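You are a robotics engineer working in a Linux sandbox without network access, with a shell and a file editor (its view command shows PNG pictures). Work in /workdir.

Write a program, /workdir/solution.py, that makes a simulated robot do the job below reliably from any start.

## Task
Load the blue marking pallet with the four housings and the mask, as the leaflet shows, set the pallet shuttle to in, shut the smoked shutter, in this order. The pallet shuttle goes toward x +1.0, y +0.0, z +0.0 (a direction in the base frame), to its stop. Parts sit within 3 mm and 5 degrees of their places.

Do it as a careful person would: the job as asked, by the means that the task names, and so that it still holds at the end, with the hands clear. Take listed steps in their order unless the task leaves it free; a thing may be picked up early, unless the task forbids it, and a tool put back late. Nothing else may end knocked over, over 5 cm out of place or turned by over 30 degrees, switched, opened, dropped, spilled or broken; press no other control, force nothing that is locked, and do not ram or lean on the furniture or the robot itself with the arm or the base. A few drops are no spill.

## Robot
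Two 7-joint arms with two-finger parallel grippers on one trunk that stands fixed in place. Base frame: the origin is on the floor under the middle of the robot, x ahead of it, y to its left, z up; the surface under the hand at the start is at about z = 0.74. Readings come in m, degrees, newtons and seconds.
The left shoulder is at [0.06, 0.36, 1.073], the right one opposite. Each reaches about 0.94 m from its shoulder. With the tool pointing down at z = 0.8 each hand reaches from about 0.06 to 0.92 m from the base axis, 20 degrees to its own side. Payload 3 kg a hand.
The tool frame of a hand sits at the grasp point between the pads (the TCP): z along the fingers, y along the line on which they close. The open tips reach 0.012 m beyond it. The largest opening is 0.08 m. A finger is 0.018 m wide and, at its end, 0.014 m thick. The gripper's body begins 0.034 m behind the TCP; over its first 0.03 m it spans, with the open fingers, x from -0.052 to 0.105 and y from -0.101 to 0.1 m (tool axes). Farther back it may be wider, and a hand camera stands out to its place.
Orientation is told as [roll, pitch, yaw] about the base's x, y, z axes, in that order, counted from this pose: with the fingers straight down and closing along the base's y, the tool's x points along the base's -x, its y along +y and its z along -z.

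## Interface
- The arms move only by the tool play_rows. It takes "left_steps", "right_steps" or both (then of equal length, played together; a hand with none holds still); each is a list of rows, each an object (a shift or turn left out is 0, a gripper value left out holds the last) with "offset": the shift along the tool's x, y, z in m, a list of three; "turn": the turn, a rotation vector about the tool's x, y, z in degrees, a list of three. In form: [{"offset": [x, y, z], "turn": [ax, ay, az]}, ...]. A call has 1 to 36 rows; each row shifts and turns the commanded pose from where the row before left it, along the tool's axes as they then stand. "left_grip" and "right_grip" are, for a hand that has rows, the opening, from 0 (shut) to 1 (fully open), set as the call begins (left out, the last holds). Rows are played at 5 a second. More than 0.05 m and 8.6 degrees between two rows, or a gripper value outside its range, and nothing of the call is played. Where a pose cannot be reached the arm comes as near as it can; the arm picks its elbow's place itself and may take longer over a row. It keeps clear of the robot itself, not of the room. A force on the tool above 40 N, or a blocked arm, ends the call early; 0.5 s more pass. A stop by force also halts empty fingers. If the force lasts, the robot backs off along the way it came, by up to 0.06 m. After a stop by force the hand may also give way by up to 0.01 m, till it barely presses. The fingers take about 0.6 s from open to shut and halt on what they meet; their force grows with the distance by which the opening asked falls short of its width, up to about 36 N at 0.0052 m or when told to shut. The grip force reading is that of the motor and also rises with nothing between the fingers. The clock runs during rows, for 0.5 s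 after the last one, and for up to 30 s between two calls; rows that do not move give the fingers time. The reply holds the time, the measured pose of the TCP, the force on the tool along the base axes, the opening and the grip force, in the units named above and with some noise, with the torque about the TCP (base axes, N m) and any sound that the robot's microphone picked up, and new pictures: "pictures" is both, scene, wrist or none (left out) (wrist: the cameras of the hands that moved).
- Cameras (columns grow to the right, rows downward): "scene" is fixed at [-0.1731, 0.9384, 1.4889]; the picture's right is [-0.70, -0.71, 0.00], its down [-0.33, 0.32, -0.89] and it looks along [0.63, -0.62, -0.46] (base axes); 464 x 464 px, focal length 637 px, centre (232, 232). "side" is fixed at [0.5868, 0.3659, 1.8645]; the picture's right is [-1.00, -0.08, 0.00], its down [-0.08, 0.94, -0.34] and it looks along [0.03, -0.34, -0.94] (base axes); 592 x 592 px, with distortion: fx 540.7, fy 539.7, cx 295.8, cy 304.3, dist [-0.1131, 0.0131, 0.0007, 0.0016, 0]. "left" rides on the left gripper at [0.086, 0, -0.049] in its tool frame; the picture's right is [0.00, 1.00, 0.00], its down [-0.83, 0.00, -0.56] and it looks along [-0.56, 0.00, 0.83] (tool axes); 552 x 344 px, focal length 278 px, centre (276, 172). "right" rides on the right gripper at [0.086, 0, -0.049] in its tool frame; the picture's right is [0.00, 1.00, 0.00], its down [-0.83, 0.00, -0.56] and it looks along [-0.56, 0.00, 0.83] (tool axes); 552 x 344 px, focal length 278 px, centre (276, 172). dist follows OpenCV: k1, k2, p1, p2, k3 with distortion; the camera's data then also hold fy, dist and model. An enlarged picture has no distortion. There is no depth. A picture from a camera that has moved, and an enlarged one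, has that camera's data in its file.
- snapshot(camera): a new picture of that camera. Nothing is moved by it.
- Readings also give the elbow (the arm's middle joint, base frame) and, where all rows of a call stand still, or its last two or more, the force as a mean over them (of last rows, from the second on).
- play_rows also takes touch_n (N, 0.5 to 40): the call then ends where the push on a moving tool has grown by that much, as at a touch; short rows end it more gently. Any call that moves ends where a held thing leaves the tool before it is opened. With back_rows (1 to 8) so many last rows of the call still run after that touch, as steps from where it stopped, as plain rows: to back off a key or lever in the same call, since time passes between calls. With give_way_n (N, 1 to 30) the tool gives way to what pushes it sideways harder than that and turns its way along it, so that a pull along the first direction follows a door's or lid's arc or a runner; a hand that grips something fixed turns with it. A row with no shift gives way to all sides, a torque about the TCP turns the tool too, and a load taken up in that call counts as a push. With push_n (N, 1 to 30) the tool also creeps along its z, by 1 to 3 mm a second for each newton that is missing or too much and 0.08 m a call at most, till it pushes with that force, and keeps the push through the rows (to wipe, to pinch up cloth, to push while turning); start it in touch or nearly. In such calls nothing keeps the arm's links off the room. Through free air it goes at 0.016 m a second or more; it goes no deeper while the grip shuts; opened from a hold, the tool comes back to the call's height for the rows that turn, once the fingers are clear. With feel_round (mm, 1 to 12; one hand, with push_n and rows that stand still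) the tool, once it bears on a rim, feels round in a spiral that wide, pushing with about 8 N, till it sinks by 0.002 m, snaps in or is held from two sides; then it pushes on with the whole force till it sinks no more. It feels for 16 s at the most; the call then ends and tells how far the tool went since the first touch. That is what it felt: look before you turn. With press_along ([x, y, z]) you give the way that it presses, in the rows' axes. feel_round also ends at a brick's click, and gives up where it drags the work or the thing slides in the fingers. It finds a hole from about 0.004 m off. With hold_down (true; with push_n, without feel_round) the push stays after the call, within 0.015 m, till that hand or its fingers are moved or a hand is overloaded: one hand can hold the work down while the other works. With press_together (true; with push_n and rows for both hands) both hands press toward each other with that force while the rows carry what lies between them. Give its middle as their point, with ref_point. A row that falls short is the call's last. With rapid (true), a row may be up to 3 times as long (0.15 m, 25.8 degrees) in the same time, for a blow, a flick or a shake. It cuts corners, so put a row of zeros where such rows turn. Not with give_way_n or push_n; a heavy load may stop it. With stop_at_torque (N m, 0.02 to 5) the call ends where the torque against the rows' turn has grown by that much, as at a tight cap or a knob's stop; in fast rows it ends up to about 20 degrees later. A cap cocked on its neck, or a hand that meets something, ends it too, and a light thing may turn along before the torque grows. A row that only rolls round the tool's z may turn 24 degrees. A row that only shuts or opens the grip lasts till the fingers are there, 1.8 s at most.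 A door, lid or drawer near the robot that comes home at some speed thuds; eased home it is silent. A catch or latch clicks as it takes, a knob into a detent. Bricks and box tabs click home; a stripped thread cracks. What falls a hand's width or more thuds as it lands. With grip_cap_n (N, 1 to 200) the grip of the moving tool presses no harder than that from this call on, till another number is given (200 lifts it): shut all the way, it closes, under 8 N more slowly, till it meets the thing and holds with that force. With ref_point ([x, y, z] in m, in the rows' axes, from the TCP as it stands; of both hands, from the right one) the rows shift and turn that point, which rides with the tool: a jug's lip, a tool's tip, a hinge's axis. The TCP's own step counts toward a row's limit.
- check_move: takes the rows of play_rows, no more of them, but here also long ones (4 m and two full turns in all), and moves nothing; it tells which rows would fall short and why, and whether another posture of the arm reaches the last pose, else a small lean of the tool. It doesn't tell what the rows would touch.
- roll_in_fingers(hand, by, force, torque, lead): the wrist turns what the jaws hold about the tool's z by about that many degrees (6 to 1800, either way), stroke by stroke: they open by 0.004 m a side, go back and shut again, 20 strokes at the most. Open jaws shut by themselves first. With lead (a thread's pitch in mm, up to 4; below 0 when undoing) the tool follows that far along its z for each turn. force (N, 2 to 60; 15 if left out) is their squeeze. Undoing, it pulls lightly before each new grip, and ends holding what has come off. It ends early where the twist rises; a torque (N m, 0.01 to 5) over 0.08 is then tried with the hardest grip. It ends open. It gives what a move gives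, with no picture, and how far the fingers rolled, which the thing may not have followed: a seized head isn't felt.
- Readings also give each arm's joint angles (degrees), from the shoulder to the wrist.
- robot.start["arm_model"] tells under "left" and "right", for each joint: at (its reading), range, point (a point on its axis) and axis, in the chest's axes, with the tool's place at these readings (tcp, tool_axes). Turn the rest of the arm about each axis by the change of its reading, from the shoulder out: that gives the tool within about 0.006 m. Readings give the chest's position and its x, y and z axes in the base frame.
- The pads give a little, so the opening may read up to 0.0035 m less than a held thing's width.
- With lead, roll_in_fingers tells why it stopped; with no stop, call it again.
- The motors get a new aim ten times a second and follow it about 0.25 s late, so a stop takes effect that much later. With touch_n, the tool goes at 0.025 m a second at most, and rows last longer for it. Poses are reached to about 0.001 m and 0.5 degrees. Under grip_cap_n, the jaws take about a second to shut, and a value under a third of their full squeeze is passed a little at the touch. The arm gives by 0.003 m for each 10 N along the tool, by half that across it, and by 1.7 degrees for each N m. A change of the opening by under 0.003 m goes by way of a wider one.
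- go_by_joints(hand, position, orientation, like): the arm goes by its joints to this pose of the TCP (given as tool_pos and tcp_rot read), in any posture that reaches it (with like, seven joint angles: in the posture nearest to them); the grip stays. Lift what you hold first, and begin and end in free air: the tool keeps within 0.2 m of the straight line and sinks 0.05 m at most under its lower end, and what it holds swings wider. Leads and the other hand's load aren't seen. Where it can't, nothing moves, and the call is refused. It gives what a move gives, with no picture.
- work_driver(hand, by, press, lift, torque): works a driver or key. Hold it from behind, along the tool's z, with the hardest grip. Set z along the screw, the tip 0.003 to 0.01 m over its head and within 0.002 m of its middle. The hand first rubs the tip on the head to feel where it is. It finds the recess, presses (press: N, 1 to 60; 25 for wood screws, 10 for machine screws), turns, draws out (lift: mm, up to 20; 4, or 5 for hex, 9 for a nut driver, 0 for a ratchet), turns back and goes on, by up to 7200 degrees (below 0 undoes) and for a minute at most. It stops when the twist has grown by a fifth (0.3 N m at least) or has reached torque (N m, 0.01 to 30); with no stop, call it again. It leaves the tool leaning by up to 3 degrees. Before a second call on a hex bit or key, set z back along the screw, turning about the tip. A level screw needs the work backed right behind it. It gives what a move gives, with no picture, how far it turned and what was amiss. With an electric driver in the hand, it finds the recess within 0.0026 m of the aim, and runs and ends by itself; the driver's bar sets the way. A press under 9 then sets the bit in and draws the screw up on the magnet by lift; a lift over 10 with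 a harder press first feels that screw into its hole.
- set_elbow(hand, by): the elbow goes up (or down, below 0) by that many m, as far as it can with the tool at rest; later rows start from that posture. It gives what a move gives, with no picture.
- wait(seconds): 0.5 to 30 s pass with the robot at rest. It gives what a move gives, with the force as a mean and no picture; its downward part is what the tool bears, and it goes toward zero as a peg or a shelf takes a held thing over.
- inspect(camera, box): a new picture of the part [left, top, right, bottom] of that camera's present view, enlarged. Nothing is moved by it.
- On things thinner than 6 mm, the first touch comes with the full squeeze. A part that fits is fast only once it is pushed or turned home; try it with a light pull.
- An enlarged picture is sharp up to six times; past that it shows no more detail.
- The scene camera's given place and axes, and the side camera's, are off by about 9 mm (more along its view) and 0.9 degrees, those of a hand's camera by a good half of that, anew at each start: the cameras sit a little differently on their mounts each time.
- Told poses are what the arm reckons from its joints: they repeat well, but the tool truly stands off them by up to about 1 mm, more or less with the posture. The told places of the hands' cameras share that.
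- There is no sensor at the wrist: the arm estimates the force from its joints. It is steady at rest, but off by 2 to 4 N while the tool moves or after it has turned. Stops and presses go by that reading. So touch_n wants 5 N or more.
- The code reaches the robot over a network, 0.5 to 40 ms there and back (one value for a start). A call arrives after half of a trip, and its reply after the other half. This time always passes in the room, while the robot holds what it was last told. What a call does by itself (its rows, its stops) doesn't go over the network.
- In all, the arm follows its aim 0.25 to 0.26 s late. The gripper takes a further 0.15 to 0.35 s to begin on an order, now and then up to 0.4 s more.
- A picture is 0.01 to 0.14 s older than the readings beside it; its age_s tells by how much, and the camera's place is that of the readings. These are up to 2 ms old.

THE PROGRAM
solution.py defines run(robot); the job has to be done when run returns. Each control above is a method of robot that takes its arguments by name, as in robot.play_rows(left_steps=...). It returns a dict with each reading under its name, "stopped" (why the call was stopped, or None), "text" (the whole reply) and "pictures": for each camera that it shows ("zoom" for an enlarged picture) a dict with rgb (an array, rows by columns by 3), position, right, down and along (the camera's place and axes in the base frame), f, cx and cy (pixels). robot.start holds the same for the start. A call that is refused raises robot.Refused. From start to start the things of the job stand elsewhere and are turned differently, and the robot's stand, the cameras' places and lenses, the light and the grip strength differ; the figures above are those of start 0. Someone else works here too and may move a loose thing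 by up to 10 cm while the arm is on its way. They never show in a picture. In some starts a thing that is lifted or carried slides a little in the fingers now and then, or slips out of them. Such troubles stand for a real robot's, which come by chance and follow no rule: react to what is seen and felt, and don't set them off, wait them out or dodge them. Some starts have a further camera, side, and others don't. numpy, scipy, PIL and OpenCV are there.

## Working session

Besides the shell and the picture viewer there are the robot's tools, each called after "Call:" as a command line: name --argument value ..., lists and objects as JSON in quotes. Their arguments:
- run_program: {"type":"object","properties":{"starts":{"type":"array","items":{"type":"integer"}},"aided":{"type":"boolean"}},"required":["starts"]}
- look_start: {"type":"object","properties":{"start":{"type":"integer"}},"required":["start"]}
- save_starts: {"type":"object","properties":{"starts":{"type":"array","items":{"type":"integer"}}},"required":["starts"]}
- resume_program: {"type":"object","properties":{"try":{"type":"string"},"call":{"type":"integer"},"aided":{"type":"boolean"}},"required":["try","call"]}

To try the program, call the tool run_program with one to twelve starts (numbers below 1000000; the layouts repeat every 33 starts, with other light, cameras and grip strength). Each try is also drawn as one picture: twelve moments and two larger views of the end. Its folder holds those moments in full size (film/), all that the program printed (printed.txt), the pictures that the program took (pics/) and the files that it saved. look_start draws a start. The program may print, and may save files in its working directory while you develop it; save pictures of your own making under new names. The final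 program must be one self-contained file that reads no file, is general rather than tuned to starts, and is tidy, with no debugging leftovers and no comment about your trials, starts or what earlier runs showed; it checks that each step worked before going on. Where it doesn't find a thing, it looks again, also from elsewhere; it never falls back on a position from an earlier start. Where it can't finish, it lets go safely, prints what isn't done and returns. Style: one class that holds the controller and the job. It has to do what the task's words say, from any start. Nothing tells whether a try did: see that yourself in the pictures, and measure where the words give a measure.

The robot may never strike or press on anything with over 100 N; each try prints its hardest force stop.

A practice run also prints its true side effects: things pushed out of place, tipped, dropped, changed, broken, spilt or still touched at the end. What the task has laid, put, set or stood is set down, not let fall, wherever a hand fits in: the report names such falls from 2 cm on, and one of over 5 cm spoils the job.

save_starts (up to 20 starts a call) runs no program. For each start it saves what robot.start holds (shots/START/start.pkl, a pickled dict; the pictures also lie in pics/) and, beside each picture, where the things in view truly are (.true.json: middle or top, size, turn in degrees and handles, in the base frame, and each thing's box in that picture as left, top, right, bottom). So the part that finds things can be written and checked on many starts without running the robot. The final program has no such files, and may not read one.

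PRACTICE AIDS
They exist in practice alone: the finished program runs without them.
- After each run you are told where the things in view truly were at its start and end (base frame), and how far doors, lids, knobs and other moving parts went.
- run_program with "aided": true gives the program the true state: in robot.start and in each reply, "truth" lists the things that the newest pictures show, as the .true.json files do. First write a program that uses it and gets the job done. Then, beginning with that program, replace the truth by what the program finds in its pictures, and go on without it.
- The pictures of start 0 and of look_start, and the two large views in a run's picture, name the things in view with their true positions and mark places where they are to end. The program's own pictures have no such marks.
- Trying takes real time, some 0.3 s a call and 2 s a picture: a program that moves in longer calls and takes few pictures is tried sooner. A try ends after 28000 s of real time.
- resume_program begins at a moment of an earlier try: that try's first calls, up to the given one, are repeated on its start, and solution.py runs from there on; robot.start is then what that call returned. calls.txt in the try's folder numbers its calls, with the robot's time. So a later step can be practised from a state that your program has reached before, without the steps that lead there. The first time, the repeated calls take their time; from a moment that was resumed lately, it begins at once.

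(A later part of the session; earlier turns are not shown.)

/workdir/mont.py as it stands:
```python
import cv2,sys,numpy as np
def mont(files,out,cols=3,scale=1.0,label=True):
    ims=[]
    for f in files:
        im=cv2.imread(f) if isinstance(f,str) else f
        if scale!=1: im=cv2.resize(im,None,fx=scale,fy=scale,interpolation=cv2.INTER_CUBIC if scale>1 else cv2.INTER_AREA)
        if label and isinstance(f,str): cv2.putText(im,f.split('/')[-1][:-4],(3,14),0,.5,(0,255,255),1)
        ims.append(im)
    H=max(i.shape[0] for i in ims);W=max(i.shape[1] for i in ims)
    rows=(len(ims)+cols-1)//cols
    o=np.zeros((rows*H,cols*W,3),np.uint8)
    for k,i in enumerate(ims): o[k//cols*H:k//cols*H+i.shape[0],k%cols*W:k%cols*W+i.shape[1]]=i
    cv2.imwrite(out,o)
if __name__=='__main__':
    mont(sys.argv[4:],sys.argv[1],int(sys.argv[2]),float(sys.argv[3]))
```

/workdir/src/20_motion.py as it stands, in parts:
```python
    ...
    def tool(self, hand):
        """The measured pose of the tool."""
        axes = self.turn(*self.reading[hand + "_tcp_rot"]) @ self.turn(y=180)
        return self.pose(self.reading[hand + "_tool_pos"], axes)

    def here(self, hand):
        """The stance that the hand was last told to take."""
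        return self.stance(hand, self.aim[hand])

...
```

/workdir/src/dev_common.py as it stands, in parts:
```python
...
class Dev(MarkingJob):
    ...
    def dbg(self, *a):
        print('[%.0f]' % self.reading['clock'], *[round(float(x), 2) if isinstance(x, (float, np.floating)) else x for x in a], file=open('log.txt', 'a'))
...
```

```bash
cd /workdir && cat src/70_handle.py src/75_slide.py src/80_job.py src/dev_common.py src/dev_job.py build.sh off.py ov.py vv.py
```

```text
    # ------------------------------------------------------------------ picking and putting

    def pick(self, visit):
        """Look at the part from just above, take it and lift it."""
        grasp = visit.grasp
        hand, part = grasp.hand, grasp.part
        self.take_turn(hand)
        self.travel(hand, visit.stance + visit.bare[-1])
        self.grip(hand, visit.opening)
        pose = self.locate(hand, part, part.pose, 5 * MM, 8)
        if pose is None:
            raise RuntimeError(f"the {part.name} is no longer where it lay")
        part.pose = pose
        stance = self.stance_at(hand, grasp.hold, pose)
        self.move(hand, *(stance + visit.bare[::-1]), step=5 * MM, touch=TOUCH)
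        if self.tool(hand)[2, 3] > stance[2] + 2 * MM:
            self.move(hand, stance + visit.bare[-1])
            raise RuntimeError(f"the fingers met something on the way to the {part.name}")
        self.grip(hand, 0)
        self.held[hand] = grasp
        if not self.holding(hand):
            self.held[hand] = None
            self.grip(hand, visit.opening)
            self.move(hand, *(stance + visit.bare), step=10 * MM)
            raise RuntimeError(f"the fingers did not get the {part.name}")
        offset = self.apply(inv(self.tool(hand)), pose[:3, 3])
        grasp.hold = self.pose([offset[0], 0, offset[2]], grasp.hold[:3, :3])
        part.pose = None
        self.dbg('picked', self.gap(hand) * 1000, self.tool(hand)[:3, 3] * 1000)
        self.move(hand, *(stance + visit.laden), step=10 * MM)

    def sight(self, hand):
        """See in one picture where the pallet is and how the part sits in the fingers."""
        grasp = self.held[hand]
        part, tool = grasp.part, self.tool(hand)
        pose = tool @ grasp.hold
        view = self.look(hand, np.concatenate([self.surround(part, pose, 10 * MM),
                                               self.surround(self.pallet, self.pallet.pose, 3 * MM)]))
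        pose, support = self.track(view, part, pose, [MM, 0.5 * MM, 0.4 * MM, 0.5, 0.5, 0.5],
                                   [5 * MM, 0, 6 * MM, 0, 16, 0], self.things_boxes(), tool[:3, :3])
        d = inv(tool) @ pose; self.dbg('   hold change', (d[:3, 3] - grasp.hold[:3, 3]) * 1000, Rotation.from_matrix(d[:3, :3] @ grasp.hold[:3, :3].T).as_rotvec(degrees=True), support)
        if support > 0.5:
            grasp.hold = inv(tool) @ pose
        others = np.concatenate([self.things_boxes(without=self.pallet), pose @ part.boxes])
        pose, support = self.track(view, self.pallet, self.pallet.pose, [MM, MM, 0.3 * MM, 0.05, 0.05, 0.5],
                                   [3 * MM, 3 * MM, 0, 0, 0, 2], others)
        if support > 0.5:
            self.pallet.pose = pose

    def lower(self, hand, stance):
        """Sink till the load bears, and on for as long as it gives; tell whether it got down to the stance."""
        height = np.inf
        while stance[2] + 1.5 * MM < self.tool(hand)[2, 3] < height - 0.7 * MM:
            height = self.tool(hand)[2, 3]
            self.move(hand, self.raised(self.here(hand), stance[2] - height - 4 * MM), step=2 * MM, touch=TOUCH)
            self.dbg('   lower', (self.tool(hand)[:3, 3] - stance[:3]) * 1000, self.reading[hand + '_force'], bool(self.reading['stopped']))
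        return self.tool(hand)[2, 3] < stance[2] + 2 * MM

    def put(self, visit):
        """Carry the part over, set it down and let go."""
        grasp = visit.grasp
        hand, part = grasp.hand, grasp.part
        self.travel(hand, visit.stance + visit.laden[-1])
        seat = inv(self.pallet.pose) @ visit.place
        for shift in np.array([(0, 0), (0, 0), (0, 0.7), (0, -0.7), (0.7, 0), (-0.7, 0), (0, 1.4), (0, -1.4)]) * MM:
            if visit.entry:
                self.sight(hand)
            place = self.pallet.pose @ seat
            stance = self.stance_at(hand, grasp.hold, place) + [*shift, 0, 0, 0]
            self.move(hand, *(stance + visit.laden[::-1]), step=5 * MM, touch=TOUCH)
            if visit.entry:
                self.settle(hand, stance + visit.laden[0])
            if self.lower(hand, stance):
                break
            self.move(hand, *(stance + visit.laden), step=10 * MM)
        else:
            raise RuntimeError(f"the {part.name} does not go into its place")
        self.grip(hand, visit.opening)
        self.held[hand], part.pose = None, place
        self.move(hand, *(stance + visit.bare), step=10 * MM)
        if visit.entry and not self.shows(hand, part, place, self.things_boxes(without=part)):
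            raise RuntimeError(f"the {part.name} does not sit in its place")

    def shows(self, hand, thing, pose, others):
        """Whether the hand's camera shows a thing at a pose; if not, its pose is no longer known."""
        view = self.look(hand, self.surround(thing, pose, 8 * MM))
        found, support = self.fit(view, thing, pose, [MM, MM, MM, 1, 1, 1], others)
        self.dbg('   shows', thing.name, (found[:3, 3] - pose[:3, 3]) * 1000, support)
        thing.pose = pose if support > 0.55 and self.near(found, pose) else None
        return thing.pose is not None

    @staticmethod
    def near(pose, other):
        """Whether two poses agree, with a half turn about the upright counting as none."""
        between = inv(other) @ pose
        return norm(between[:3, 3]) < 2.5 * MM and np.abs(between[:3, :3] - np.diag([between[0, 0]] * 2 + [1])).max() < 0.06

    def seated(self, part):
        return part.pose is not None and self.near(part.pose, self.pallet.pose @ part.seat)

    def recover(self):
        """After a mishap: leave nothing in the hands, and trust no place on the table."""
        for hand in SIDES:
            if self.holding(hand):
                self.put(self.plan_aside(self.held[hand]))
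            self.held[hand] = None
        for part in self.parts:
            if not self.seated(part):
                part.pose = None

    # ------------------------------------------------------------------ shuttle and shutter

    def shift_slider(self, slider, shift):
        """Note that a slider has moved, with all that rides on it."""
        if slider is self.shuttle:
            for thing in [self.pallet] + [part for part in self.parts if self.seated(part)]:
                thing.pose = self.pose(shift - slider.shift) @ thing.pose
        slider.shift = shift

    def plan_slide(self, slider):
        """The hand, the stance at the handle, the opening, and the ways in and out for a slide to the stop."""
        opening, shift = 2 * slider.boxes[0, 1, 1] + 16 * MM, slider.shift
        now = self.obstacles()
        self.shift_slider(slider, slider.travel)
        then = self.obstacles()
        self.shift_slider(slider, shift)
        plans = []
        for hand, tilt in itertools.product(SIDES, slider.tilts):
            start, end = (np.array([*(self.station[:3, 3] + slider.hold + at), 0, tilt]) for at in (shift, slider.travel))
            way_in, in_mark = self.way_out(hand, start, 0.0, opening, now)
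            way_out, out_mark = self.way_out(hand, end, 0.0, opening, then)
            if way_in is not None and way_out is not None:
                plans.append((min(in_mark, out_mark) - self.stretch(hand, end)[0] / 0.02, hand, start, end, way_in, way_out))
        for _, hand, start, end, way_in, way_out in sorted(plans, key=lambda plan: -plan[0]):
            if self.can_follow(hand, [start + way_in[-1], start, end]):
                return hand, start, end, opening, way_in, way_out
        raise RuntimeError(f"no hand can work the {slider.name}")

    def slide(self, slider):
        """Take a slider by its handle and ease it to its stop."""
        hand, start, end, opening, way_in, way_out = self.plan_slide(slider)
        self.travel(hand, start + way_in[-1])
        self.grip(hand, opening)
        if self.move(hand, *(start + way_in[::-1]), step=5 * MM, touch=TOUCH):
            self.move(hand, start + way_in[-1], step=10 * MM)
            raise RuntimeError(f"the fingers met something on the way to the {slider.name}")
        self.grip(hand, 0)
        way = np.pad(slider.travel / norm(slider.travel), (0, 2))
        at_stop = False
        if abs(self.gap(hand) - 2 * slider.boxes[0, 1, 1]) < 4 * MM:
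            if not self.move(hand, end - 6 * MM * way, step=5 * MM, touch=2 * TOUCH):
                at_stop = self.move(hand, end + 9 * MM * way, step=1.5 * MM, touch=1.5 * TOUCH)
        short = (end - self.stance(hand, self.tool(hand))) @ way
        self.dbg('slid', slider.name, hand, at_stop, short * 1000, self.gap(hand) * 1000, self.reading[hand + '_force'])
        self.grip(hand, opening)
        self.shift_slider(slider, slider.travel - short * way[:3])
        self.move(hand, *(self.here(hand) + way_out), step=10 * MM)
        if not at_stop or short > 2.5 * MM:
            raise RuntimeError(f"the {slider.name} has not come to its stop")
        self.travel(hand, self.within_reach(hand, np.array([*self.station[:3, 3], 0, 0]) + STATION_VIEW))
        if slider is self.shuttle:
            there = self.shows(hand, self.pallet, self.pallet.pose, self.things_boxes(without=self.pallet))
        else:
            there = self.shows(hand, slider, self.station @ self.pose(slider.shift), NO_BOXES)
        if not there:
            raise RuntimeError(f"the {slider.name} has not stayed at its stop")

    # ------------------------------------------------------------------ the job

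    def load(self, part):
        """Bring a part to its place on the pallet, taking up again after each mishap."""
        trouble = None
        for _ in range(10):
            try:
                self.survey()
                if part.pose is None:
                    break
                if not self.seated(part):
                    pick, put = self.plan(part)
                    self.dbg('plan', part.name, pick.grasp.hand, pick.stance * [1000, 1000, 1000, 1, 1], put.stance * [1000, 1000, 1000, 1, 1], put.entry)
                    self.pick(pick)
                    self.put(put)
                if self.seated(part):
                    return
            except RuntimeError as mishap:
                trouble = mishap
                self.dbg('TROUBLE', mishap, [self.tool(h)[:3, 3] * 1000 for h in SIDES if self.held[h]], self.station[:2, 3] * 1000)
                print(f"Taking up again: {mishap}.")
                self.recover()
        raise RuntimeError(trouble if part.pose is not None else f"the {part.name} is nowhere to be seen")

    def do(self):
        steps = [("find the station", self.find_station)]
        steps += [(f"load the {part.name}", lambda part=part: self.load(part)) for part in self.parts]
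        steps += [("set the shuttle to in", lambda: self.slide(self.shuttle)),
                  ("shut the shutter", lambda: self.slide(self.shutter))]
        try:
            while steps:
                steps[0][1]()
                steps.pop(0)
            print("Done: the pallet is loaded, the shuttle is in and the shutter is shut.")
        except (RuntimeError, self.robot.Refused) as trouble:
            print(f"Stopped: {trouble}. Not done: {', '.join(name for name, _ in steps)}.")
        for hand in SIDES:
            self.travel(hand, self.rest_stance(hand))

import pickle, time, traceback
np.set_printoptions(suppress=True, precision=2, linewidth=220)
class Dev(MarkingJob):
    count = 0
    def dbg(self, *a):
        print('[%.0f]' % self.reading['clock'], *[round(float(x), 2) if isinstance(x, (float, np.floating)) else x for x in a], file=open('log.txt', 'a'))
    def look(self, hand, around=None):
        v = super().look(hand, around)
        Dev.count += 1; v.n = Dev.count
        d = dict(vars(v)); d['image'] = np.round(v.image).astype(np.uint8); d['hand'] = hand; d['station'] = self.station; d['gap'] = self.gap(hand)
        d['poses'] = {p.name: p.pose for p in self.parts + [self.pallet]}
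        pickle.dump(d, open('view%03d.pkl' % v.n, 'wb'))
        return v
    def fit(self, view, thing, pose, spread, others, axes=np.eye(3)):
        p, s = super().fit(view, thing, pose, spread, others, axes)
        self.dbg('    fit', view.n, thing.name, p[:3, 3] * 1000, Rotation.from_matrix(p[:3, :3]).as_euler('xyz', degrees=True), 'sup', s)
        pickle.dump((view.n, thing.name, pose, p, s, others, axes), open('fits.pkl', 'ab'))
        return p, s
def run(robot):
    j = Dev(robot)
    try:
        j.do()
    except Exception:
        traceback.print_exc()
    j.dbg('end', time.process_time())
#!/bin/bash
# usage: build.sh devscript
cd /workdir/src
cat [0-8][0-9]_*.py > ../core.py
cat ../core.py dev_common.py $1 > ../solution.py
python3 -m py_compile ../solution.py
import pickle,glob,sys,cv2,numpy as np,importlib
from types import SimpleNamespace
from tr import truth
import core
from core import *
np.set_printoptions(suppress=True, precision=2, linewidth=220)
class Fake:
    def __init__(s,n): s.start=pickle.load(open(f'shots/{n%33}/start.pkl','rb'))
def job(n):
    j=MarkingJob(Fake(n)); j.dbg=lambda *a:None
    return j
def view(run,n):
    d=pickle.load(open(f'runs/{run}/view{n:03d}.pkl','rb')); d['image']=d['image'].astype(np.float32)
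    return SimpleNamespace(**d)
def true_poses(n):
    out={}
    for t in truth(n%33):
        out[t['name']]=t
    return out
from off import *
from mont import mont
def fits(run):
    out=[]; f=open(f'runs/{run}/fits.pkl','rb')
    while True:
        try: out.append(pickle.load(f))
        except EOFError: return out
def overlay(j,v,items,scale=1.5,gain=1.0):
    im=cv2.resize(np.clip(v.image[...,::-1]*gain,0,255).astype(np.uint8),None,fx=scale,fy=scale,interpolation=cv2.INTER_CUBIC)
    for thing,pose,others in items:
        e=j.visible_edges(v,thing,pose,others)
        for p in (j.project(v,j.apply(pose,e[:,0]))+.5)*scale-.5:
            if np.abs(p).max()<5000: cv2.circle(im,(int(p[0]*16),int(p[1]*16)),16,(0,255,255) if thing.name=='pallet' else (0,255,0),-1,cv2.LINE_AA,4)
    return im
if __name__=='__main__':
    cols,scale=int(sys.argv[1]),float(sys.argv[2]); ims=[]
    for a in sys.argv[3:]:
        run,ns=a.split(':'); j=job(int(run.split('start')[1])); F=fits(run); th={t.name:t for t in j.parts+[j.pallet]+list(getattr(j,'controls',[]))}
        for n in ns.split(','):
            raw=n.endswith('r'); n=int(n.rstrip('r')); v=view(run,n)
            last={f[1]:f for f in F if f[0]==n}
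            im=overlay(j,v,[] if raw else [(th[f[1]],f[3],f[5]) for f in last.values() if f[1] in th],scale,1.4)
            cv2.putText(im,f'{run} {n}',(3,14),0,.5,(255,255,255),1); ims.append(im)
    mont(ims,'v/a.png',cols)
import pickle,glob,sys,cv2,numpy as np
from mont import mont
def load(run,n):
    return pickle.load(open(f'runs/{run}/view{n:03d}.pkl','rb'))
def img(run,n,lab=True):
    d=load(run,n); im=np.ascontiguousarray(d['image'][...,::-1])
    if lab: cv2.putText(im,f'{run} {n} {d["hand"]}',(3,14),0,.5,(0,255,255),1)
    return im
if __name__=='__main__':
    out,cols,scale=sys.argv[1],int(sys.argv[2]),float(sys.argv[3])
    ims=[]
    for a in sys.argv[4:]:
        run,ns=a.split(':')
        for n in ns.split(','): ims.append(img(run,int(n)))
    mont(ims,out,cols,scale)
```

```bash
cd /workdir && for s in 23 43; do echo "== $s"; grep -v "    fit" runs/013_start$s/log.txt | tail -12 | cut -c1-400; tail -5 runs/013_start$s/log.txt | cut -c1-300; done; tail -12 runs/013_start23/calls.txt | cut -c1-300
```

```text
== 23
[212]    lower [0.98 0.2  0.71] [-1.9, -1.3, -1.3] True
[217]    shows gold housing [ 0.71 -0.15  0.8 ] 0.97
[222] plan mask left [685.82 260.38 760.53  -3.   -10.  ] [783.65  40.15 812.94   0.02 -10.  ] 0.01
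[234] picked 11.8 [687.6 259.5 759. ]
[238]    hold change [ 0.41 -0.1  -0.37] [-0.35 -0.17  0.03] 0.72
[247]    lower [ 1.03 -0.2   1.27] [-0.5, 0.4, 0.4] True
[251]    shows mask [-0.17 -0.48  1.3 ] 0.78
[271] slid shuttle left True -3.62 21.9 [1.7, -0.2, 1.1]
[277]    shows pallet [-0.25  0.06 -0.53] 0.68
[293] slid shutter left True 1.8 28.1 [-0.2, 1.1, -0.7]
[299]    shows shutter [-1.2  -0.02 -1.91] 0.46
[304] end 7.13
[277]    shows pallet [-0.25  0.06 -0.53] 0.68
[293] slid shutter left True 1.8 28.1 [-0.2, 1.1, -0.7]
[299]     fit 32 shutter [783.67  40.18 694.59] [-0.03 -1.55 -0.14] sup 0.46
[299]    shows shutter [-1.2  -0.02 -1.91] 0.46
[304] end 7.13
== 43
[189]    hold change [0.34 0.15 0.  ] [-0.06 -0.15  0.05] 0.76
[198]    lower [ 0.62 -0.28  0.21] [-1.9, 0.0, -1.8] True
[203]    shows gold housing [ 0.8  -0.71  0.41] 0.96
[208] plan mask left [830.55 322.7  760.48 -69.82 -10.  ] [734.    -9.35 813.36  -0.29 -10.  ] 0.01
[220] picked 12.0 [833.2 323.4 758. ]
[226]    hold change [ 0.88 -0.   -1.5 ] [-0.14 -0.13  0.1 ] 0.85
[236]    lower [ 0.48 -0.69  1.35] [-1.5, 0.7, -0.4] True
[240]    shows mask [-0.69 -0.49  1.49] 0.75
[268] slid shuttle right True -1.49 21.8 [-1.6, 1.0, -1.4]
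[274]    shows pallet [-0.1   0.38 -0.9 ] 0.63
[290] slid shutter right True 3.05 28.1 [-3.0, 0.8, -1.6]
[300] end 10.39
[268] slid shuttle right True -1.49 21.8 [-1.6, 1.0, -1.4]
[274]     fit 40 pallet [931.72  -9.14 779.  ] [ 0.38 -0.29 -0.43] sup 0.63
[274]    shows pallet [-0.1   0.38 -0.9 ] 0.63
[290] slid shutter right True 3.05 28.1 [-3.0, 0.8, -1.6]
[300] end 10.39
171 281.1 s wait
172 283.4 s play_rows
173 284.9 s play_rows
174 286.0 s wait
175 290.7 s play_rows
176 293.0 s play_rows
177 295.1 s play_rows
178 296.2 s wait
179 297.7 s play_rows
180 299.4 s play_rows
181 299.5 s inspect
182 304.1 s play_rows
```

```bash
cd /workdir && for s in 34 35 45; do echo "== $s"; grep -E "TROUBLE|CANNOT|plan " runs/013_start$s/log.txt | cut -c1-330 | head -16; done
```

```text
== 34
[49] plan red housing left [618.26 216.53 764.98 -66.67  10.  ] [684.82  87.44 796.12 -90.3   10.  ] 0.01
[55] TROUBLE the red housing is no longer where it lay [] [684.57  40.31]
[70] plan red housing left [700.32 229.58 764.98 -68.52 -10.  ] [684.82  89.18 796.12 -90.3  -10.  ] 0.01
[103] plan silver housing right [ 646.91 -140.98  763.51  170.3     0.  ] [684.57  57.23 794.6   89.82   0.  ] 0.01
[144] plan black housing left [581.2  295.51 763.51 -79.07  -0.  ] [684.43  22.98 794.53 -90.36  -0.  ] 0.01
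[180] plan gold housing right [ 764.37 -245.7   763.5    27.67    0.  ] [684.9   -7.9  794.48  89.59   0.  ] 0.01
[198] TROUBLE the gold housing slipped out of the fingers [array([656.7, -59.3, 827.9])] [684.57  40.31]
[201] plan gold housing right [ 657.74 -163.55  763.51   48.26   -0.  ] [684.9   -7.9  794.48  89.59   0.  ] 0.01
[234] plan mask left [870.87 281.29 761.55 -64.36 -20.  ] [683.58  40.68 814.46  -0.57 -20.  ] 0.01
[241] TROUBLE the mask is no longer where it lay [] [684.57  40.31]
[253] plan mask left [869.44 280.83 761.53 -64.33 -20.  ] [683.58  40.68 814.46  -0.57 -20.  ] 0.01
[259] TROUBLE the mask is no longer where it lay [] [684.57  40.31]
[271] plan mask left [867.3  278.7  761.5  -64.39 -20.  ] [683.58  40.68 814.46  -0.57 -20.  ] 0.01
[278] TROUBLE the mask is no longer where it lay [] [684.57  40.31]
[290] plan mask left [868.67 280.56 761.53 -64.35 -20.  ] [683.58  40.68 814.46  -0.57 -20.  ] 0.01
[297] TROUBLE the mask is no longer where it lay [] [684.57  40.31]
== 35
[48] plan red housing left [348.26 218.97 764.97 -69.16  10.  ] [485.    87.22 796.16 -90.04  10.  ] 0.01
[84] plan silver housing right [ 436.09 -232.69  763.52  134.56    0.  ] [484.8   56.78 794.6   90.07   0.  ] 0.01
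[118] TROUBLE the right hand fell short of its aim [] [484.97  40.09]
[128] plan black housing left [559.27 395.62 763.5  -15.32  -0.  ] [486.24  23.72 794.93 -89.93  -0.  ] 0.01
[181] plan gold housing right [ 460.67 -168.89  764.98   64.33  -10.  ] [485.13  -8.44 796.14  89.94 -10.  ] 0.01
[251] plan mask left [ 653.62  255.49  760.49 -116.    -10.  ] [486.    40.51 813.43  -0.1  -10.  ] 0.01
[262] TROUBLE the fingers met something on the way to the mask [] [484.97  40.09]
[272] plan mask left [ 652.72  256.84  760.5  -115.83  -10.  ] [486.    40.51 813.43  -0.1  -10.  ] 0.01
[282] TROUBLE the fingers met something on the way to the mask [] [484.97  40.09]
[293] plan mask left [ 653.18  256.07  760.49 -115.89  -10.  ] [486.    40.51 813.43  -0.1  -10.  ] 0.01
[304] TROUBLE the fingers met something on the way to the mask [] [484.97  40.09]
[314] plan mask left [ 653.08  255.5   760.5  -115.92  -10.  ] [486.    40.51 813.43  -0.1  -10.  ] 0.01
[324] TROUBLE the fingers met something on the way to the mask [] [484.97  40.09]
[335] plan mask left [ 653.05  255.81  760.49 -115.89  -10.  ] [486.    40.51 813.43  -0.1  -10.  ] 0.01
[345] TROUBLE the fingers met something on the way to the mask [] [484.97  40.09]
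[356] plan mask left [ 653.21  255.47  760.5  -115.89  -10.  ] [486.    40.51 813.43  -0.1  -10.  ] 0.01
== 45
[48] plan red housing left [ 635.44  270.6   764.97 -162.72  -10.  ] [684.76  89.28 795.75 -90.02 -10.  ] 0.01
[86] plan silver housing right [ 543.64 -149.79  763.51   56.77    0.  ] [684.9   57.13 794.2   90.01   0.  ] 0.01
[123] plan black housing left [838.86 238.55 764.96 -85.96 -10.  ] [685.    23.78 795.55 -90.46 -10.  ] 0.01
[163] plan gold housing right [ 743.84 -152.32  766.04  -10.56  -20.  ] [685.15  -9.33 796.51  89.86 -20.  ] 0.01
[200] plan mask left [ 658.45  420.82  759.03 -119.74    0.  ] [ 685.51   40.45  811.58 -180.34   -0.  ] 0.01
[217] TROUBLE the mask slipped out of the fingers [array([685.1, 135.5, 844.9])] [684.74  40.42]
[238] TROUBLE no hand can bring the mask to its place [] [684.74  40.42]
[254] TROUBLE no hand can bring the mask to its place [] [684.74  40.42]
[269] TROUBLE no hand can bring the mask to its place [] [684.74  40.42]
[284] TROUBLE no hand can bring the mask to its place [] [684.74  40.42]
[299] TROUBLE the right hand fell short of its aim [] [684.74  40.42]
[314] TROUBLE no hand can bring the mask to its place [] [684.74  40.42]
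[329] TROUBLE no hand can bring the mask to its place [] [684.74  40.42]
[344] TROUBLE no hand can bring the mask to its place [] [684.74  40.42]
[359] TROUBLE no hand can bring the mask to its place [] [684.74  40.42]
```

```bash
cd /workdir && sed -n '/^\[234\] plan mask/,/^\[260\]/p' runs/013_start34/log.txt | cut -c1-200 | head -12; echo; sed -n '/^\[251\] plan mask/,/^\[272\]/p' runs/013_start35/log.txt | cut -c1-200 | head; echo;  sed -n '/^\[10[0-9]\]/,/^\[128\]/p' runs/013_start35/log.txt | cut -c1-200 | head -20; ls runs/013_start35 | head -20; cat tr.py; grep -n "" runs/013_start35/calls.txt | sed -n '60,80p'
```

```text
[234] plan mask left [870.87 281.29 761.55 -64.36 -20.  ] [683.58  40.68 814.46  -0.57 -20.  ] 0.01
[241]     fit 43 mask [865.41 280.57 740.2 ] [ -0.     0.   116.19] sup 0.48
[241] TROUBLE the mask is no longer where it lay [] [684.57  40.31]
[249]     fit 45 mask [870.18 279.29 740.  ] [ -0.    -0.   115.67] sup 0.76
[253] plan mask left [869.44 280.83 761.53 -64.33 -20.  ] [683.58  40.68 814.46  -0.57 -20.  ] 0.01
[259]     fit 46 mask [865.62 280.51 740.2 ] [ -0.     0.   116.11] sup 0.51
[259] TROUBLE the mask is no longer where it lay [] [684.57  40.31]
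[267]     fit 48 mask [868.04 277.16 739.97] [ -0.     0.   115.61] sup 0.82
[271] plan mask left [867.3  278.7  761.5  -64.39 -20.  ] [683.58  40.68 814.46  -0.57 -20.  ] 0.01
[278]     fit 49 mask [865.55 280.55 740.2 ] [ -0.     0.   115.95] sup 0.43
[278] TROUBLE the mask is no longer where it lay [] [684.57  40.31]
[286]     fit 51 mask [869.41 279.02 740.  ] [  0.    -0.   115.65] sup 0.76

[251] plan mask left [ 653.62  255.49  760.49 -116.    -10.  ] [486.    40.51 813.43  -0.1  -10.  ] 0.01
[258]     fit 36 mask [649.86 255.13 740.32] [ 0.    0.   64.14] sup 0.77
[262] TROUBLE the fingers met something on the way to the mask [] [484.97  40.09]
[269]     fit 38 mask [652.34 256.06 740.03] [-0.   -0.   64.17] sup 0.96
[272] plan mask left [ 652.72  256.84  760.5  -115.83  -10.  ] [486.    40.51 813.43  -0.1  -10.  ] 0.01

[102]     fit 20 silver housing [466.15  56.41 822.19] [-0.17 -0.05 -0.08] sup 0.67
[102]     fit 20 silver housing [465.96  55.57 822.66] [ 0.43 -0.1  -0.08] sup 0.73
[102]    hold change [-0.14  0.15 -0.04] [ 0.05 -0.13 -0.02] 0.67
[102]     fit 20 pallet [486.22  40.72 780.42] [-0.   -0.    0.07] sup 0.93
[102]     fit 20 pallet [486.29  40.75 780.39] [-0.   -0.    0.11] sup 0.9
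[113]    lower [0.24 0.82 0.37] [1.1, 0.4, 1.5] True
[118] TROUBLE the right hand fell short of its aim [] [484.97  40.09]
[122]     fit 22 mask [653.24 254.71 740.02] [-0. -0. 64.] sup 0.96
[122]     fit 23 gold housing [ 461.04 -168.11  751.02] [  0.     0.   154.33] sup 0.94
[128]     fit 25 black housing [559.27 395.62 751.  ] [-0.    0.   74.68] sup 0.64
calls.txt
film
film.png
fits.pkl
log.txt
pics
printed.txt
solution.py
view001.pkl
view002.pkl
view003.pkl
view004.pkl
view005.pkl
view006.pkl
view007.pkl
view008.pkl
view009.pkl
view010.pkl
view011.pkl
view012.pkl
import json,glob,pickle
import numpy as np
def truth(s):
    out={}
    for f in sorted(glob.glob(f'shots/{s}/pics/*.true.json')):
        for t in json.load(open(f))['things']:
            out[(t['name'],tuple(t['centre']))]=t
    return list(out.values())
if __name__=='__main__':
  for s in range(33):
    d=pickle.load(open(f'shots/{s}/start.pkl','rb'))
    print('==',s,list(d['pictures']),d['left_tool_pos'],d['right_tool_pos'],d['left_tcp_rot'],d['right_tcp_rot'], d['chest position'])
    for t in sorted(truth(s),key=lambda t:t['name']):
        print('   ',t['name'],t['centre'],t.get('size',''),t.get('yaw',''),t.get('tilt',''),t.get('handles',''),t.get('axis',''),t.get('now',''),t.get('shut_open',''),t.get('foot_top_z',''))
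60:60 93.8 s play_rows
61:61 95.4 s play_rows
62:62 96.4 s wait
63:63 98.2 s play_rows
64:64 102.3 s play_rows
65:65 102.4 s inspect
66:66 105.5 s play_rows
67:67 106.8 s play_rows
68:68 107.9 s play_rows
69:69 109.3 s play_rows
70:70 110.6 s play_rows
71:71 113.0 s play_rows
72:72 114.5 s play_rows
73:73 115.6 s wait
74:74 118.1 s play_rows
75:75 121.9 s play_rows
76:76 121.9 s snapshot
77:77 122.0 s inspect
78:78 122.2 s inspect
79:79 125.6 s play_rows
80:80 128.1 s play_rows
```

```bash
cd /workdir && python3 ov.py 2 1.4 013_start34:43,43r 013_start35:36,36r 013_start23:32,32r
```

```text
(no output)
```

View /workdir/v/a.png

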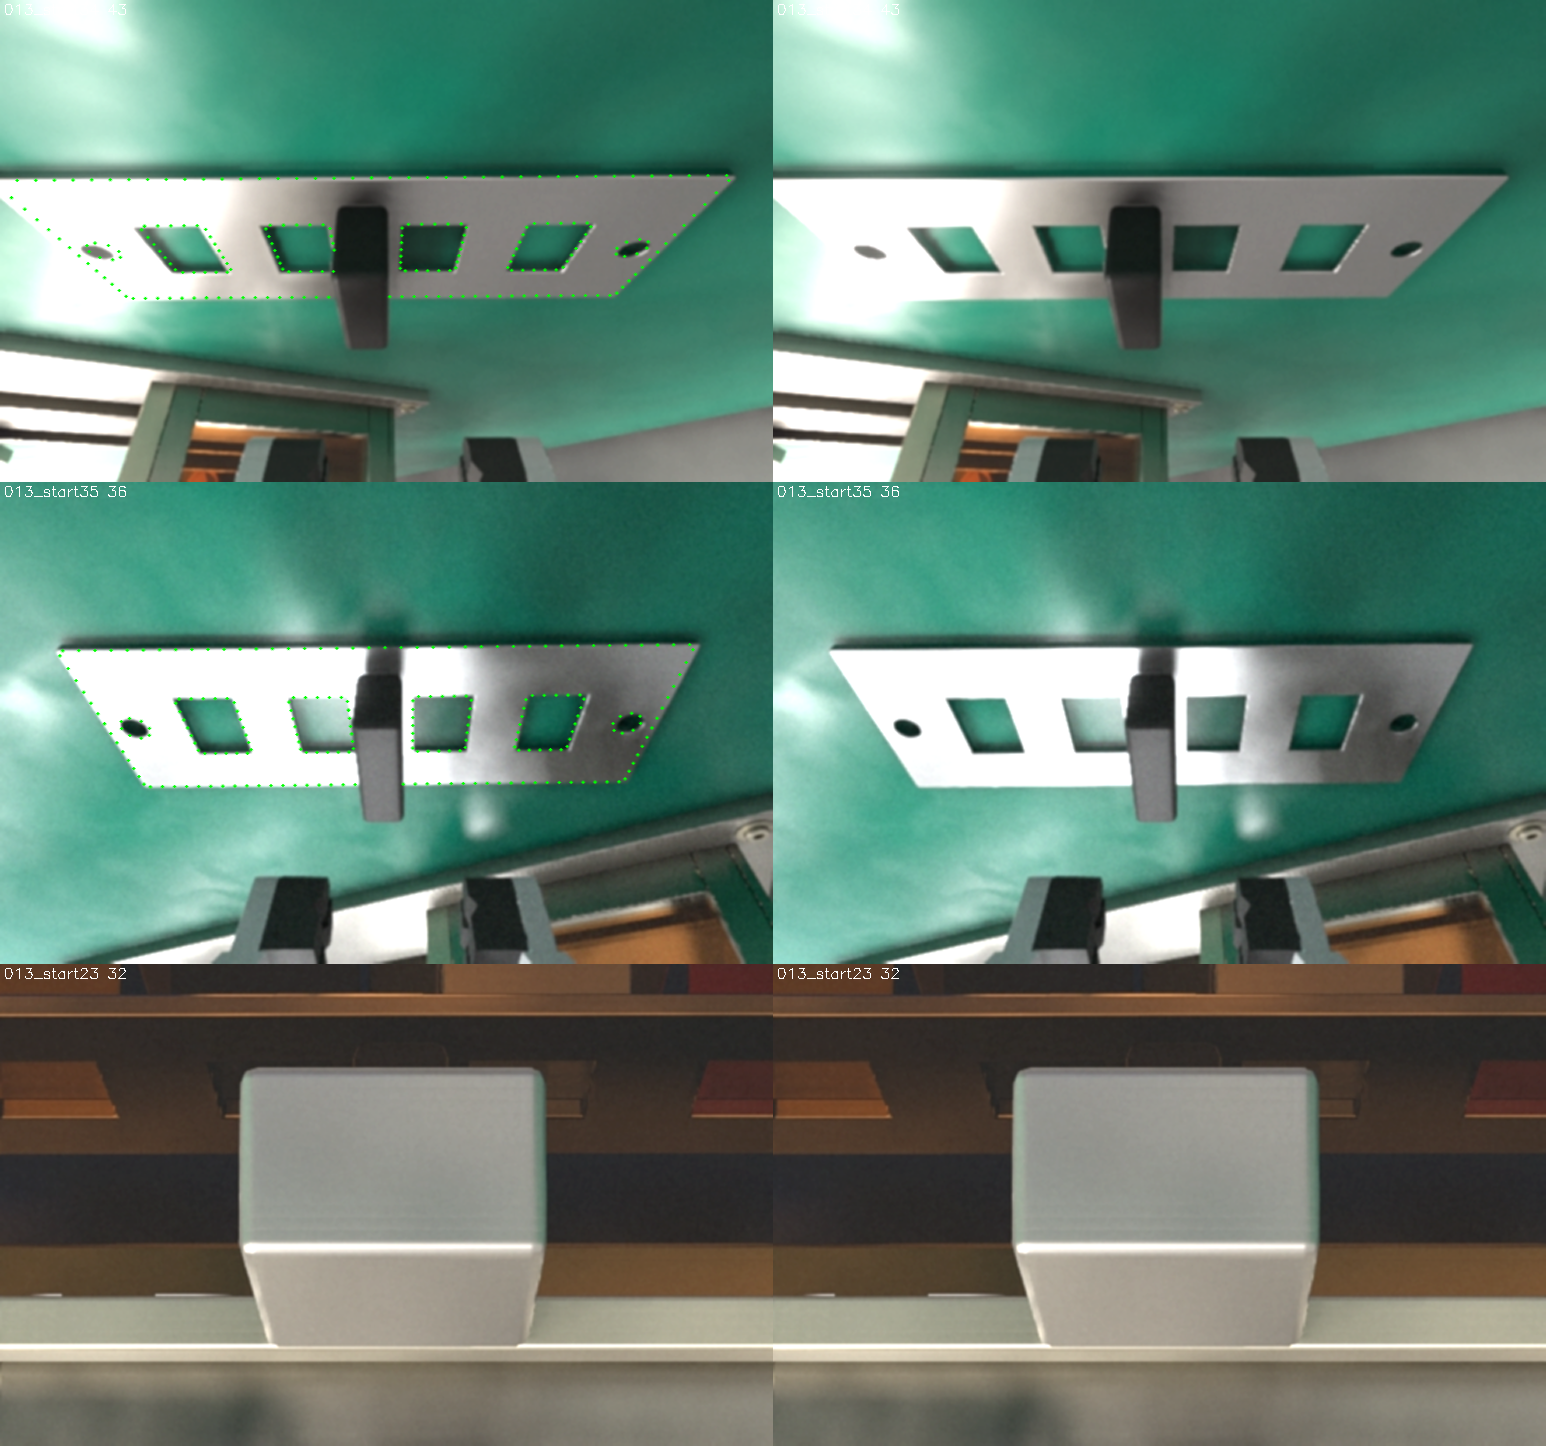

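```bash
cd /workdir && sed -n '/^\[217\]/,/^\[238\] TR/p' runs/013_start45/log.txt | cut -c1-160 | head -20; ls runs/013_start45/*.pkl | wc -l; cat t4.py; cat mont.py
```

```text
[217] TROUBLE the mask slipped out of the fingers [array([685.1, 135.5, 844.9])] [684.74  40.42]
[232]     fit 30 mask [676.94 237.4  740.01] [-0.   -0.   29.81] sup 0.54
[238]     fit 32 mask [681.71 238.19 740.  ] [-0.    0.   30.41] sup 0.64
[238] TROUBLE no hand can bring the mask to its place [] [684.74  40.42]
71
from off import *
import time,json
def colour_of(s,t):
    best=None
    for f in sorted(glob.glob(f'shots/{s}/pics/*.true.json')):
        for u in json.load(open(f))['things']:
            if u['name']==t['name'] and u['centre']==t['centre'] and 'box' in u:
                im=cv2.imread(f.replace('.true.json','.png'))[...,::-1].astype(float); l,tp,r,b=u['box']
                p=im[max(tp,0):b,max(l,0):r].reshape(-1,3)
                if len(p) and (best is None or len(p)>len(best)): best=p
    p=best+4; red=(p[:,0]>2*p[:,1]).mean(); gold=((p[:,0]>.95*p[:,1])&(p[:,1]>1.5*p[:,2])).mean()
    return np.array([red*3,((p[:,1]<1.3*p[:,0])&(p[:,0]<1.3*p[:,2])&(p[:,1]>80)).mean(),(p.max(1)<45).mean(),gold*3])
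def setup(s):
    from scipy.optimize import linear_sum_assignment
    j=job(s); T=truth(s); j.can_follow=lambda *a:True; j.calibrated={'left','right'}
    P=[t for t in T if 'shuttle' in t['name']][0]; x,y=P['handles'][0][0]+0.135,P['handles'][0][1]
    j.station=j.pallet.pose=j.pose([x,y,0.78])
    L=[t for t in T if t['name']=='leaflet']
    c,a=(np.array(L[0]['centre'][:2]),L[0]['yaw']+90) if L else (np.array([x+0.27,y-0.33]),0)
    ax=j.turn(z=a); f=np.array([*c,0.74])-0.0965*ax[:,0]
    j.leaflet=j.pose(f,ax@j.turn(y=-62))@j.boxes([(-4,305,-216,216,-150,4)])
    H=[t for t in T if 'housing' in t['name']]
    r,c=linear_sum_assignment(-np.array([colour_of(s,t) for t in H]))
    for i,k in zip(r,c): j.parts[k].pose=j.pose(H[i]['centre'][:2]+[0.751],j.turn(z=H[i]['yaw']+90))
    for t in T:
        if 'mask' in t['name']: j.parts[4].pose=j.pose(t['centre'][:2]+[0.74],j.turn(z=t['yaw']+90))
    return j
def route_ok(j,hand,a,b,op,load):
    return j.route(hand,a,b,np.concatenate([j.boxes(HAND),j.finger_boxes(op),load]),j.obstacles()) is not None
def simulate(j):
    out=[]
    for part in j.parts:
        if part.pose is None: out.append(part.colour[:3]+' unknown'); part.pose=j.pallet.pose@part.seat; continue
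        o=part.colour[:3]
        for k in range(3):
            try: pick,put=j.plan(part)
            except RuntimeError as e: o+=' FAIL'; part.pose=j.pallet.pose@part.seat; break
            g=pick.grasp; h=g.hand
            o+=' %s(y%.0f>%.0f t%.0f m%.0f,%.0f%s)'%(h[0],pick.stance[3],put.stance[3],pick.stance[4],pick.mark,put.mark,'' if put.entry else ' ASIDE')
            if not route_ok(j,h,j.rest_stance(h),pick.stance+pick.bare[-1],pick.opening,NO_BOXES): o+=' NOROUTE1'
            part.pose=None
            if not route_ok(j,h,pick.stance+pick.laden[-1],put.stance+put.laden[-1],g.width,g.hold@part.boxes): o+=' NOROUTE2'
            part.pose=put.place
            if not route_ok(j,h,put.stance+put.bare[-1],j.rest_stance(h),put.opening,NO_BOXES): o+=' NOROUTE3'
            if put.entry: break
        out.append(o)
    return out
if __name__=='__main__':
  for s in (map(int,sys.argv[1:]) if len(sys.argv)>1 else range(33)):
    t0=time.time(); j=setup(s); out=simulate(j)
    print(s,'%.2f'%j.station[0,3],' | '.join(out),'%.0fs'%(time.time()-t0),flush=True)
import cv2,sys,numpy as np
def mont(files,out,cols=3,scale=1.0,label=True):
    ims=[]
    for f in files:
        im=cv2.imread(f) if isinstance(f,str) else f
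        if scale!=1: im=cv2.resize(im,None,fx=scale,fy=scale,interpolation=cv2.INTER_CUBIC if scale>1 else cv2.INTER_AREA)
        if label and isinstance(f,str): cv2.putText(im,f.split('/')[-1][:-4],(3,14),0,.5,(0,255,255),1)
        ims.append(im)
    H=max(i.shape[0] for i in ims);W=max(i.shape[1] for i in ims)
    rows=(len(ims)+cols-1)//cols
    o=np.zeros((rows*H,cols*W,3),np.uint8)
    for k,i in enumerate(ims): o[k//cols*H:k//cols*H+i.shape[0],k%cols*W:k%cols*W+i.shape[1]]=i
    cv2.imwrite(out,o)
if __name__=='__main__':
    mont(sys.argv[4:],sys.argv[1],int(sys.argv[2]),float(sys.argv[3]))
```

```bash
cd /workdir && python3 vv.py v/a.png 3 1.0 013_start45:26,27,28,29,31,33
```

```text
(no output)
```

View /workdir/v/a.png

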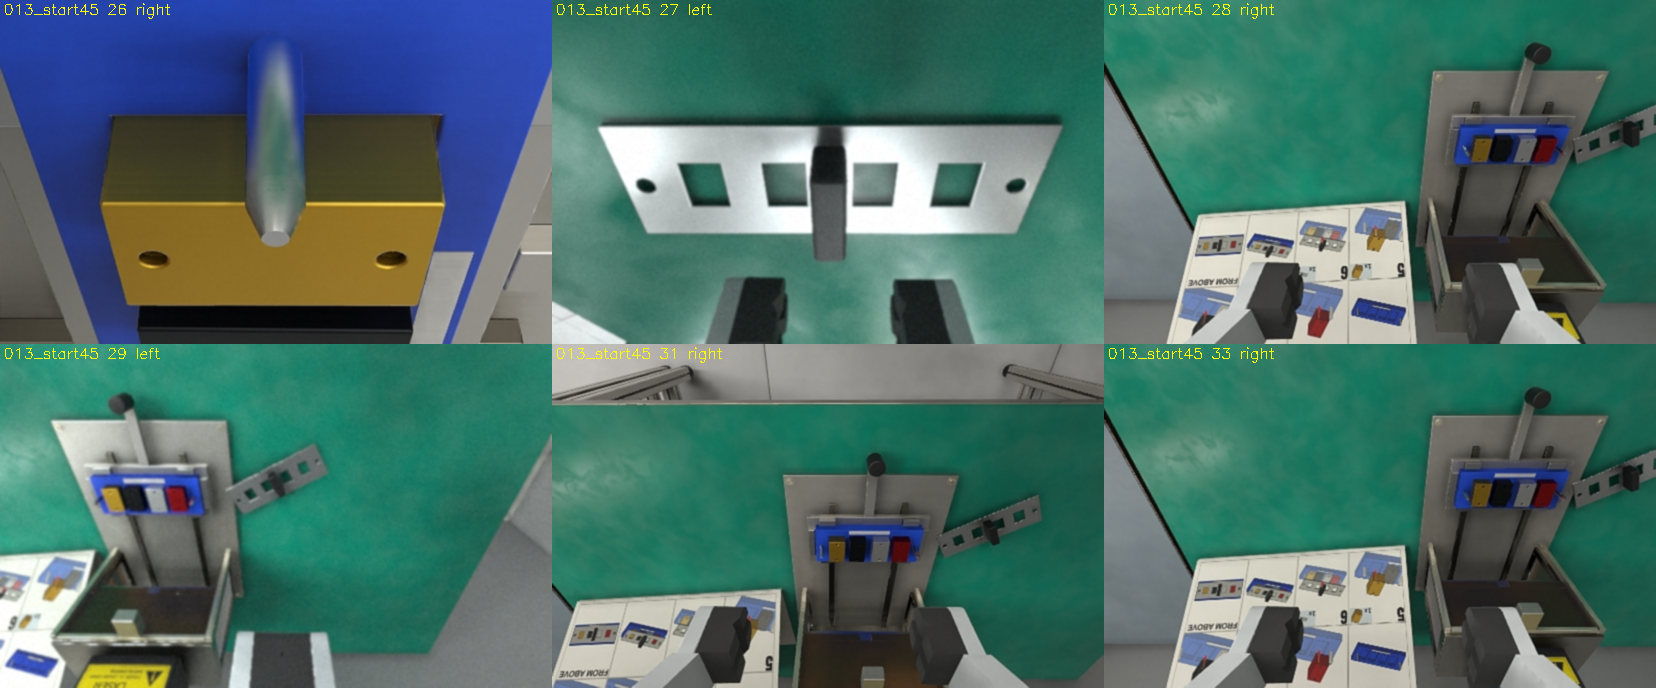

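```bash
cd /workdir && cat >> src/dev_common.py <<'EOF'
    def move(self, hand, *path, **kw):
        start = self.here(hand)
        try:
            touched = super().move(hand, *path, **kw)
        except RuntimeError as e:
            self.dbg('MOVEFAIL', hand, e, '\n', np.array([start, *path]) @ np.diag([1000] * 3 + [1] * (len(start) - 3)), '\n', self.reading['text'][:900])
            raise
        if touched:
            self.dbg('      touch', hand, self.tool(hand)[:3, 3] * 1000, 'goal', path[-1][:3] * 1000, self.reading[hand + '_force'], self.reading[hand + '_joint angles'], self.reading['stopped'][:160])
        return touched
EOF
sed -i 's/for _ in range(10):/for _ in range(3):/' src/80_job.py && ./build.sh dev_job.py && echo ok
```

```text
ok
```

Call:
run_program --starts '[35,23]'

```text
start 35: the program ran to its end; ended at 143 s after 92 calls; force stops 0; side effects: none; picture: runs/014_start35/film.png
truly, at the start (base frame, m): sensor housing middle [0.348, 0.22, 0.751], turned 111.0 degrees; sensor housing middle [0.436, -0.233, 0.751], turned 135.0 degrees; sensor housing middle [0.559, 0.395, 0.751], turned 165.0 degrees; sensor housing middle [0.46, -0.168, 0.751], turned 65.0 degrees; marking mask middle [0.651, 0.256, 0.751], turned -26.0 degrees; pallet shuttle middle [0.473, 0.04, 0.763], slid to 0.0 (shut 0.0, open 0.195); smoked shutter middle [0.618, 0.04, 0.894], slid to 0.0846 (shut 0.0, open 0.085); leaflet middle [0.833, -0.318, 0.873], turned -91.0 degrees; marking pallet middle [0.485, 0.04, 0.785], turned -90.0 degrees
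truly, at the end (base frame, m): sensor housing middle [0.486, 0.089, 0.782], turned 90.0 degrees; sensor housing middle [0.452, -0.082, 0.759], turned 110.0 degrees; sensor housing middle [0.559, 0.395, 0.751], turned 165.0 degrees; sensor housing middle [0.46, -0.168, 0.751], turned 65.0 degrees; marking mask middle [0.651, 0.256, 0.751], turned -26.0 degrees; pallet shuttle middle [0.473, 0.04, 0.763], slid to 0.0001 (shut 0.0, open 0.195); smoked shutter middle [0.618, 0.04, 0.894], slid to 0.0846 (shut 0.0, open 0.085)
truly, parts that move: pallet shuttle slides from 0 (shut) to 195 (open) mm: 0 at the start, 0 to 0.2 on the way, 0.1 at the end; smoked shutter slides from 0 (shut) to 85 (open) mm: 84.6 at the start, 84.6 to 84.6 on the way, 84.6 at the end
Taking up again: the silver housing slipped out of the fingers.
Taking up again: no hand can bring the silver housing to its place.
Taking up again: no hand can bring the silver housing to its place.
Stopped: the silver housing is nowhere to be seen. Not done: load the silver housing, load the black housing, load the gold housing, load the mask, set the shuttle to in, shut the shutter.

start 23: the program ran to its end; ended at 339 s after 202 calls; force stops 0; side effects: none; picture: runs/014_start23/film.png
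truly, at the start (base frame, m): sensor housing middle [0.823, 0.396, 0.751], turned -123.0 degrees; sensor housing middle [0.827, -0.165, 0.751], turned -29.0 degrees; sensor housing middle [0.774, 0.248, 0.751], turned -142.0 degrees; sensor housing middle [0.743, -0.158, 0.751], turned -156.0 degrees; marking mask middle [0.686, 0.26, 0.751], turned 87.0 degrees; pallet shuttle middle [0.773, 0.04, 0.763], slid to 0.0 (shut 0.0, open 0.195); smoked shutter middle [0.918, 0.04, 0.894], slid to 0.0846 (shut 0.0, open 0.085); marking pallet middle [0.785, 0.04, 0.785], turned -90.0 degrees
truly, at the end (base frame, m): sensor housing middle [0.981, 0.088, 0.782], turned 90.0 degrees; sensor housing middle [0.981, 0.057, 0.782], turned -90.0 degrees; sensor housing middle [0.981, 0.024, 0.782], turned -90.0 degrees; sensor housing middle [0.98, -0.007, 0.782], turned -90.0 degrees; marking mask middle [0.98, 0.04, 0.804], turned 90.0 degrees; pallet shuttle middle [0.968, 0.04, 0.763], slid to 0.195 (shut 0.0, open 0.195); smoked shutter middle [0.918, 0.04, 0.81], slid to -0.0 (shut 0.0, open 0.085)
truly, parts that move: pallet shuttle slides from 0 (shut) to 195 (open) mm: 0 at the start, 0 to 195 on the way, 195 at the end; smoked shutter slides from 0 (shut) to 85 (open) mm: 84.6 at the start, -0 to 84.6 on the way, -0 at the end
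Taking up again: the left hand fell short of its aim.
Taking up again: the mask is no longer where it lay.
Done: the pallet is loaded, the shuttle is in and the shutter is shut.
```

```bash
cd /workdir && grep -A14 MOVEFAIL runs/014_start23/log.txt | cut -c1-900 | head -50; grep -A22 MOVEFAIL runs/014_start35/log.txt | cut -c1-400 | head -14
```

```text
[188] MOVEFAIL left the left hand fell short of its aim 
 [[ 785.58  104.32  836.79  -90.26  -10.36]
 [ 785.58  104.32  836.79  -90.26  -10.36]
 [ 785.58  104.32  836.79  -90.26  -10.36]
 [ 360.    520.   1120.      0.      0.  ]
 [ 360.    520.   1120.      0.      0.  ]
 [ 360.    520.   1120.      0.      0.  ]] 
 clock: 188.4
left_tool_pos: [0.3587, 0.512, 1.1239]
left_tcp_rot: [0.4, -0.1, 0.5]
left_force: [0.8, -0.8, 0.1]
left_torque: [0.35, 0.12, 0.0]
left_finger_gap: 0.0563
left_grip_force: 0.2
left_joint angles: [-20.2, -41.2, -5.5, 148.2, -4.1, 72.6, -22.6]
[102] MOVEFAIL right the silver housing slipped out of the fingers 
 [[ 437.16 -232.95  803.79  134.35   -0.  ]
 [ 437.16 -232.95  860.    134.35   -0.  ]
 [ 437.16 -232.95  860.    134.35   -0.  ]
 [ 465.1    56.97  860.     90.32    0.  ]
 [ 465.1    56.97  860.     90.32    0.  ]
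 [ 465.1    56.97  834.04   90.32    0.  ]] 
 clock: 101.8
left_tool_pos: [0.3624, 0.5209, 1.1208]
left_tcp_rot: [0.1, 0.2, 0.0]
left_force: [2.9, -2.7, -2.3]
left_torque: [0.38, -0.07, -0.09]
left_finger_gap: 0.0561
left_grip_force: 0.1
```

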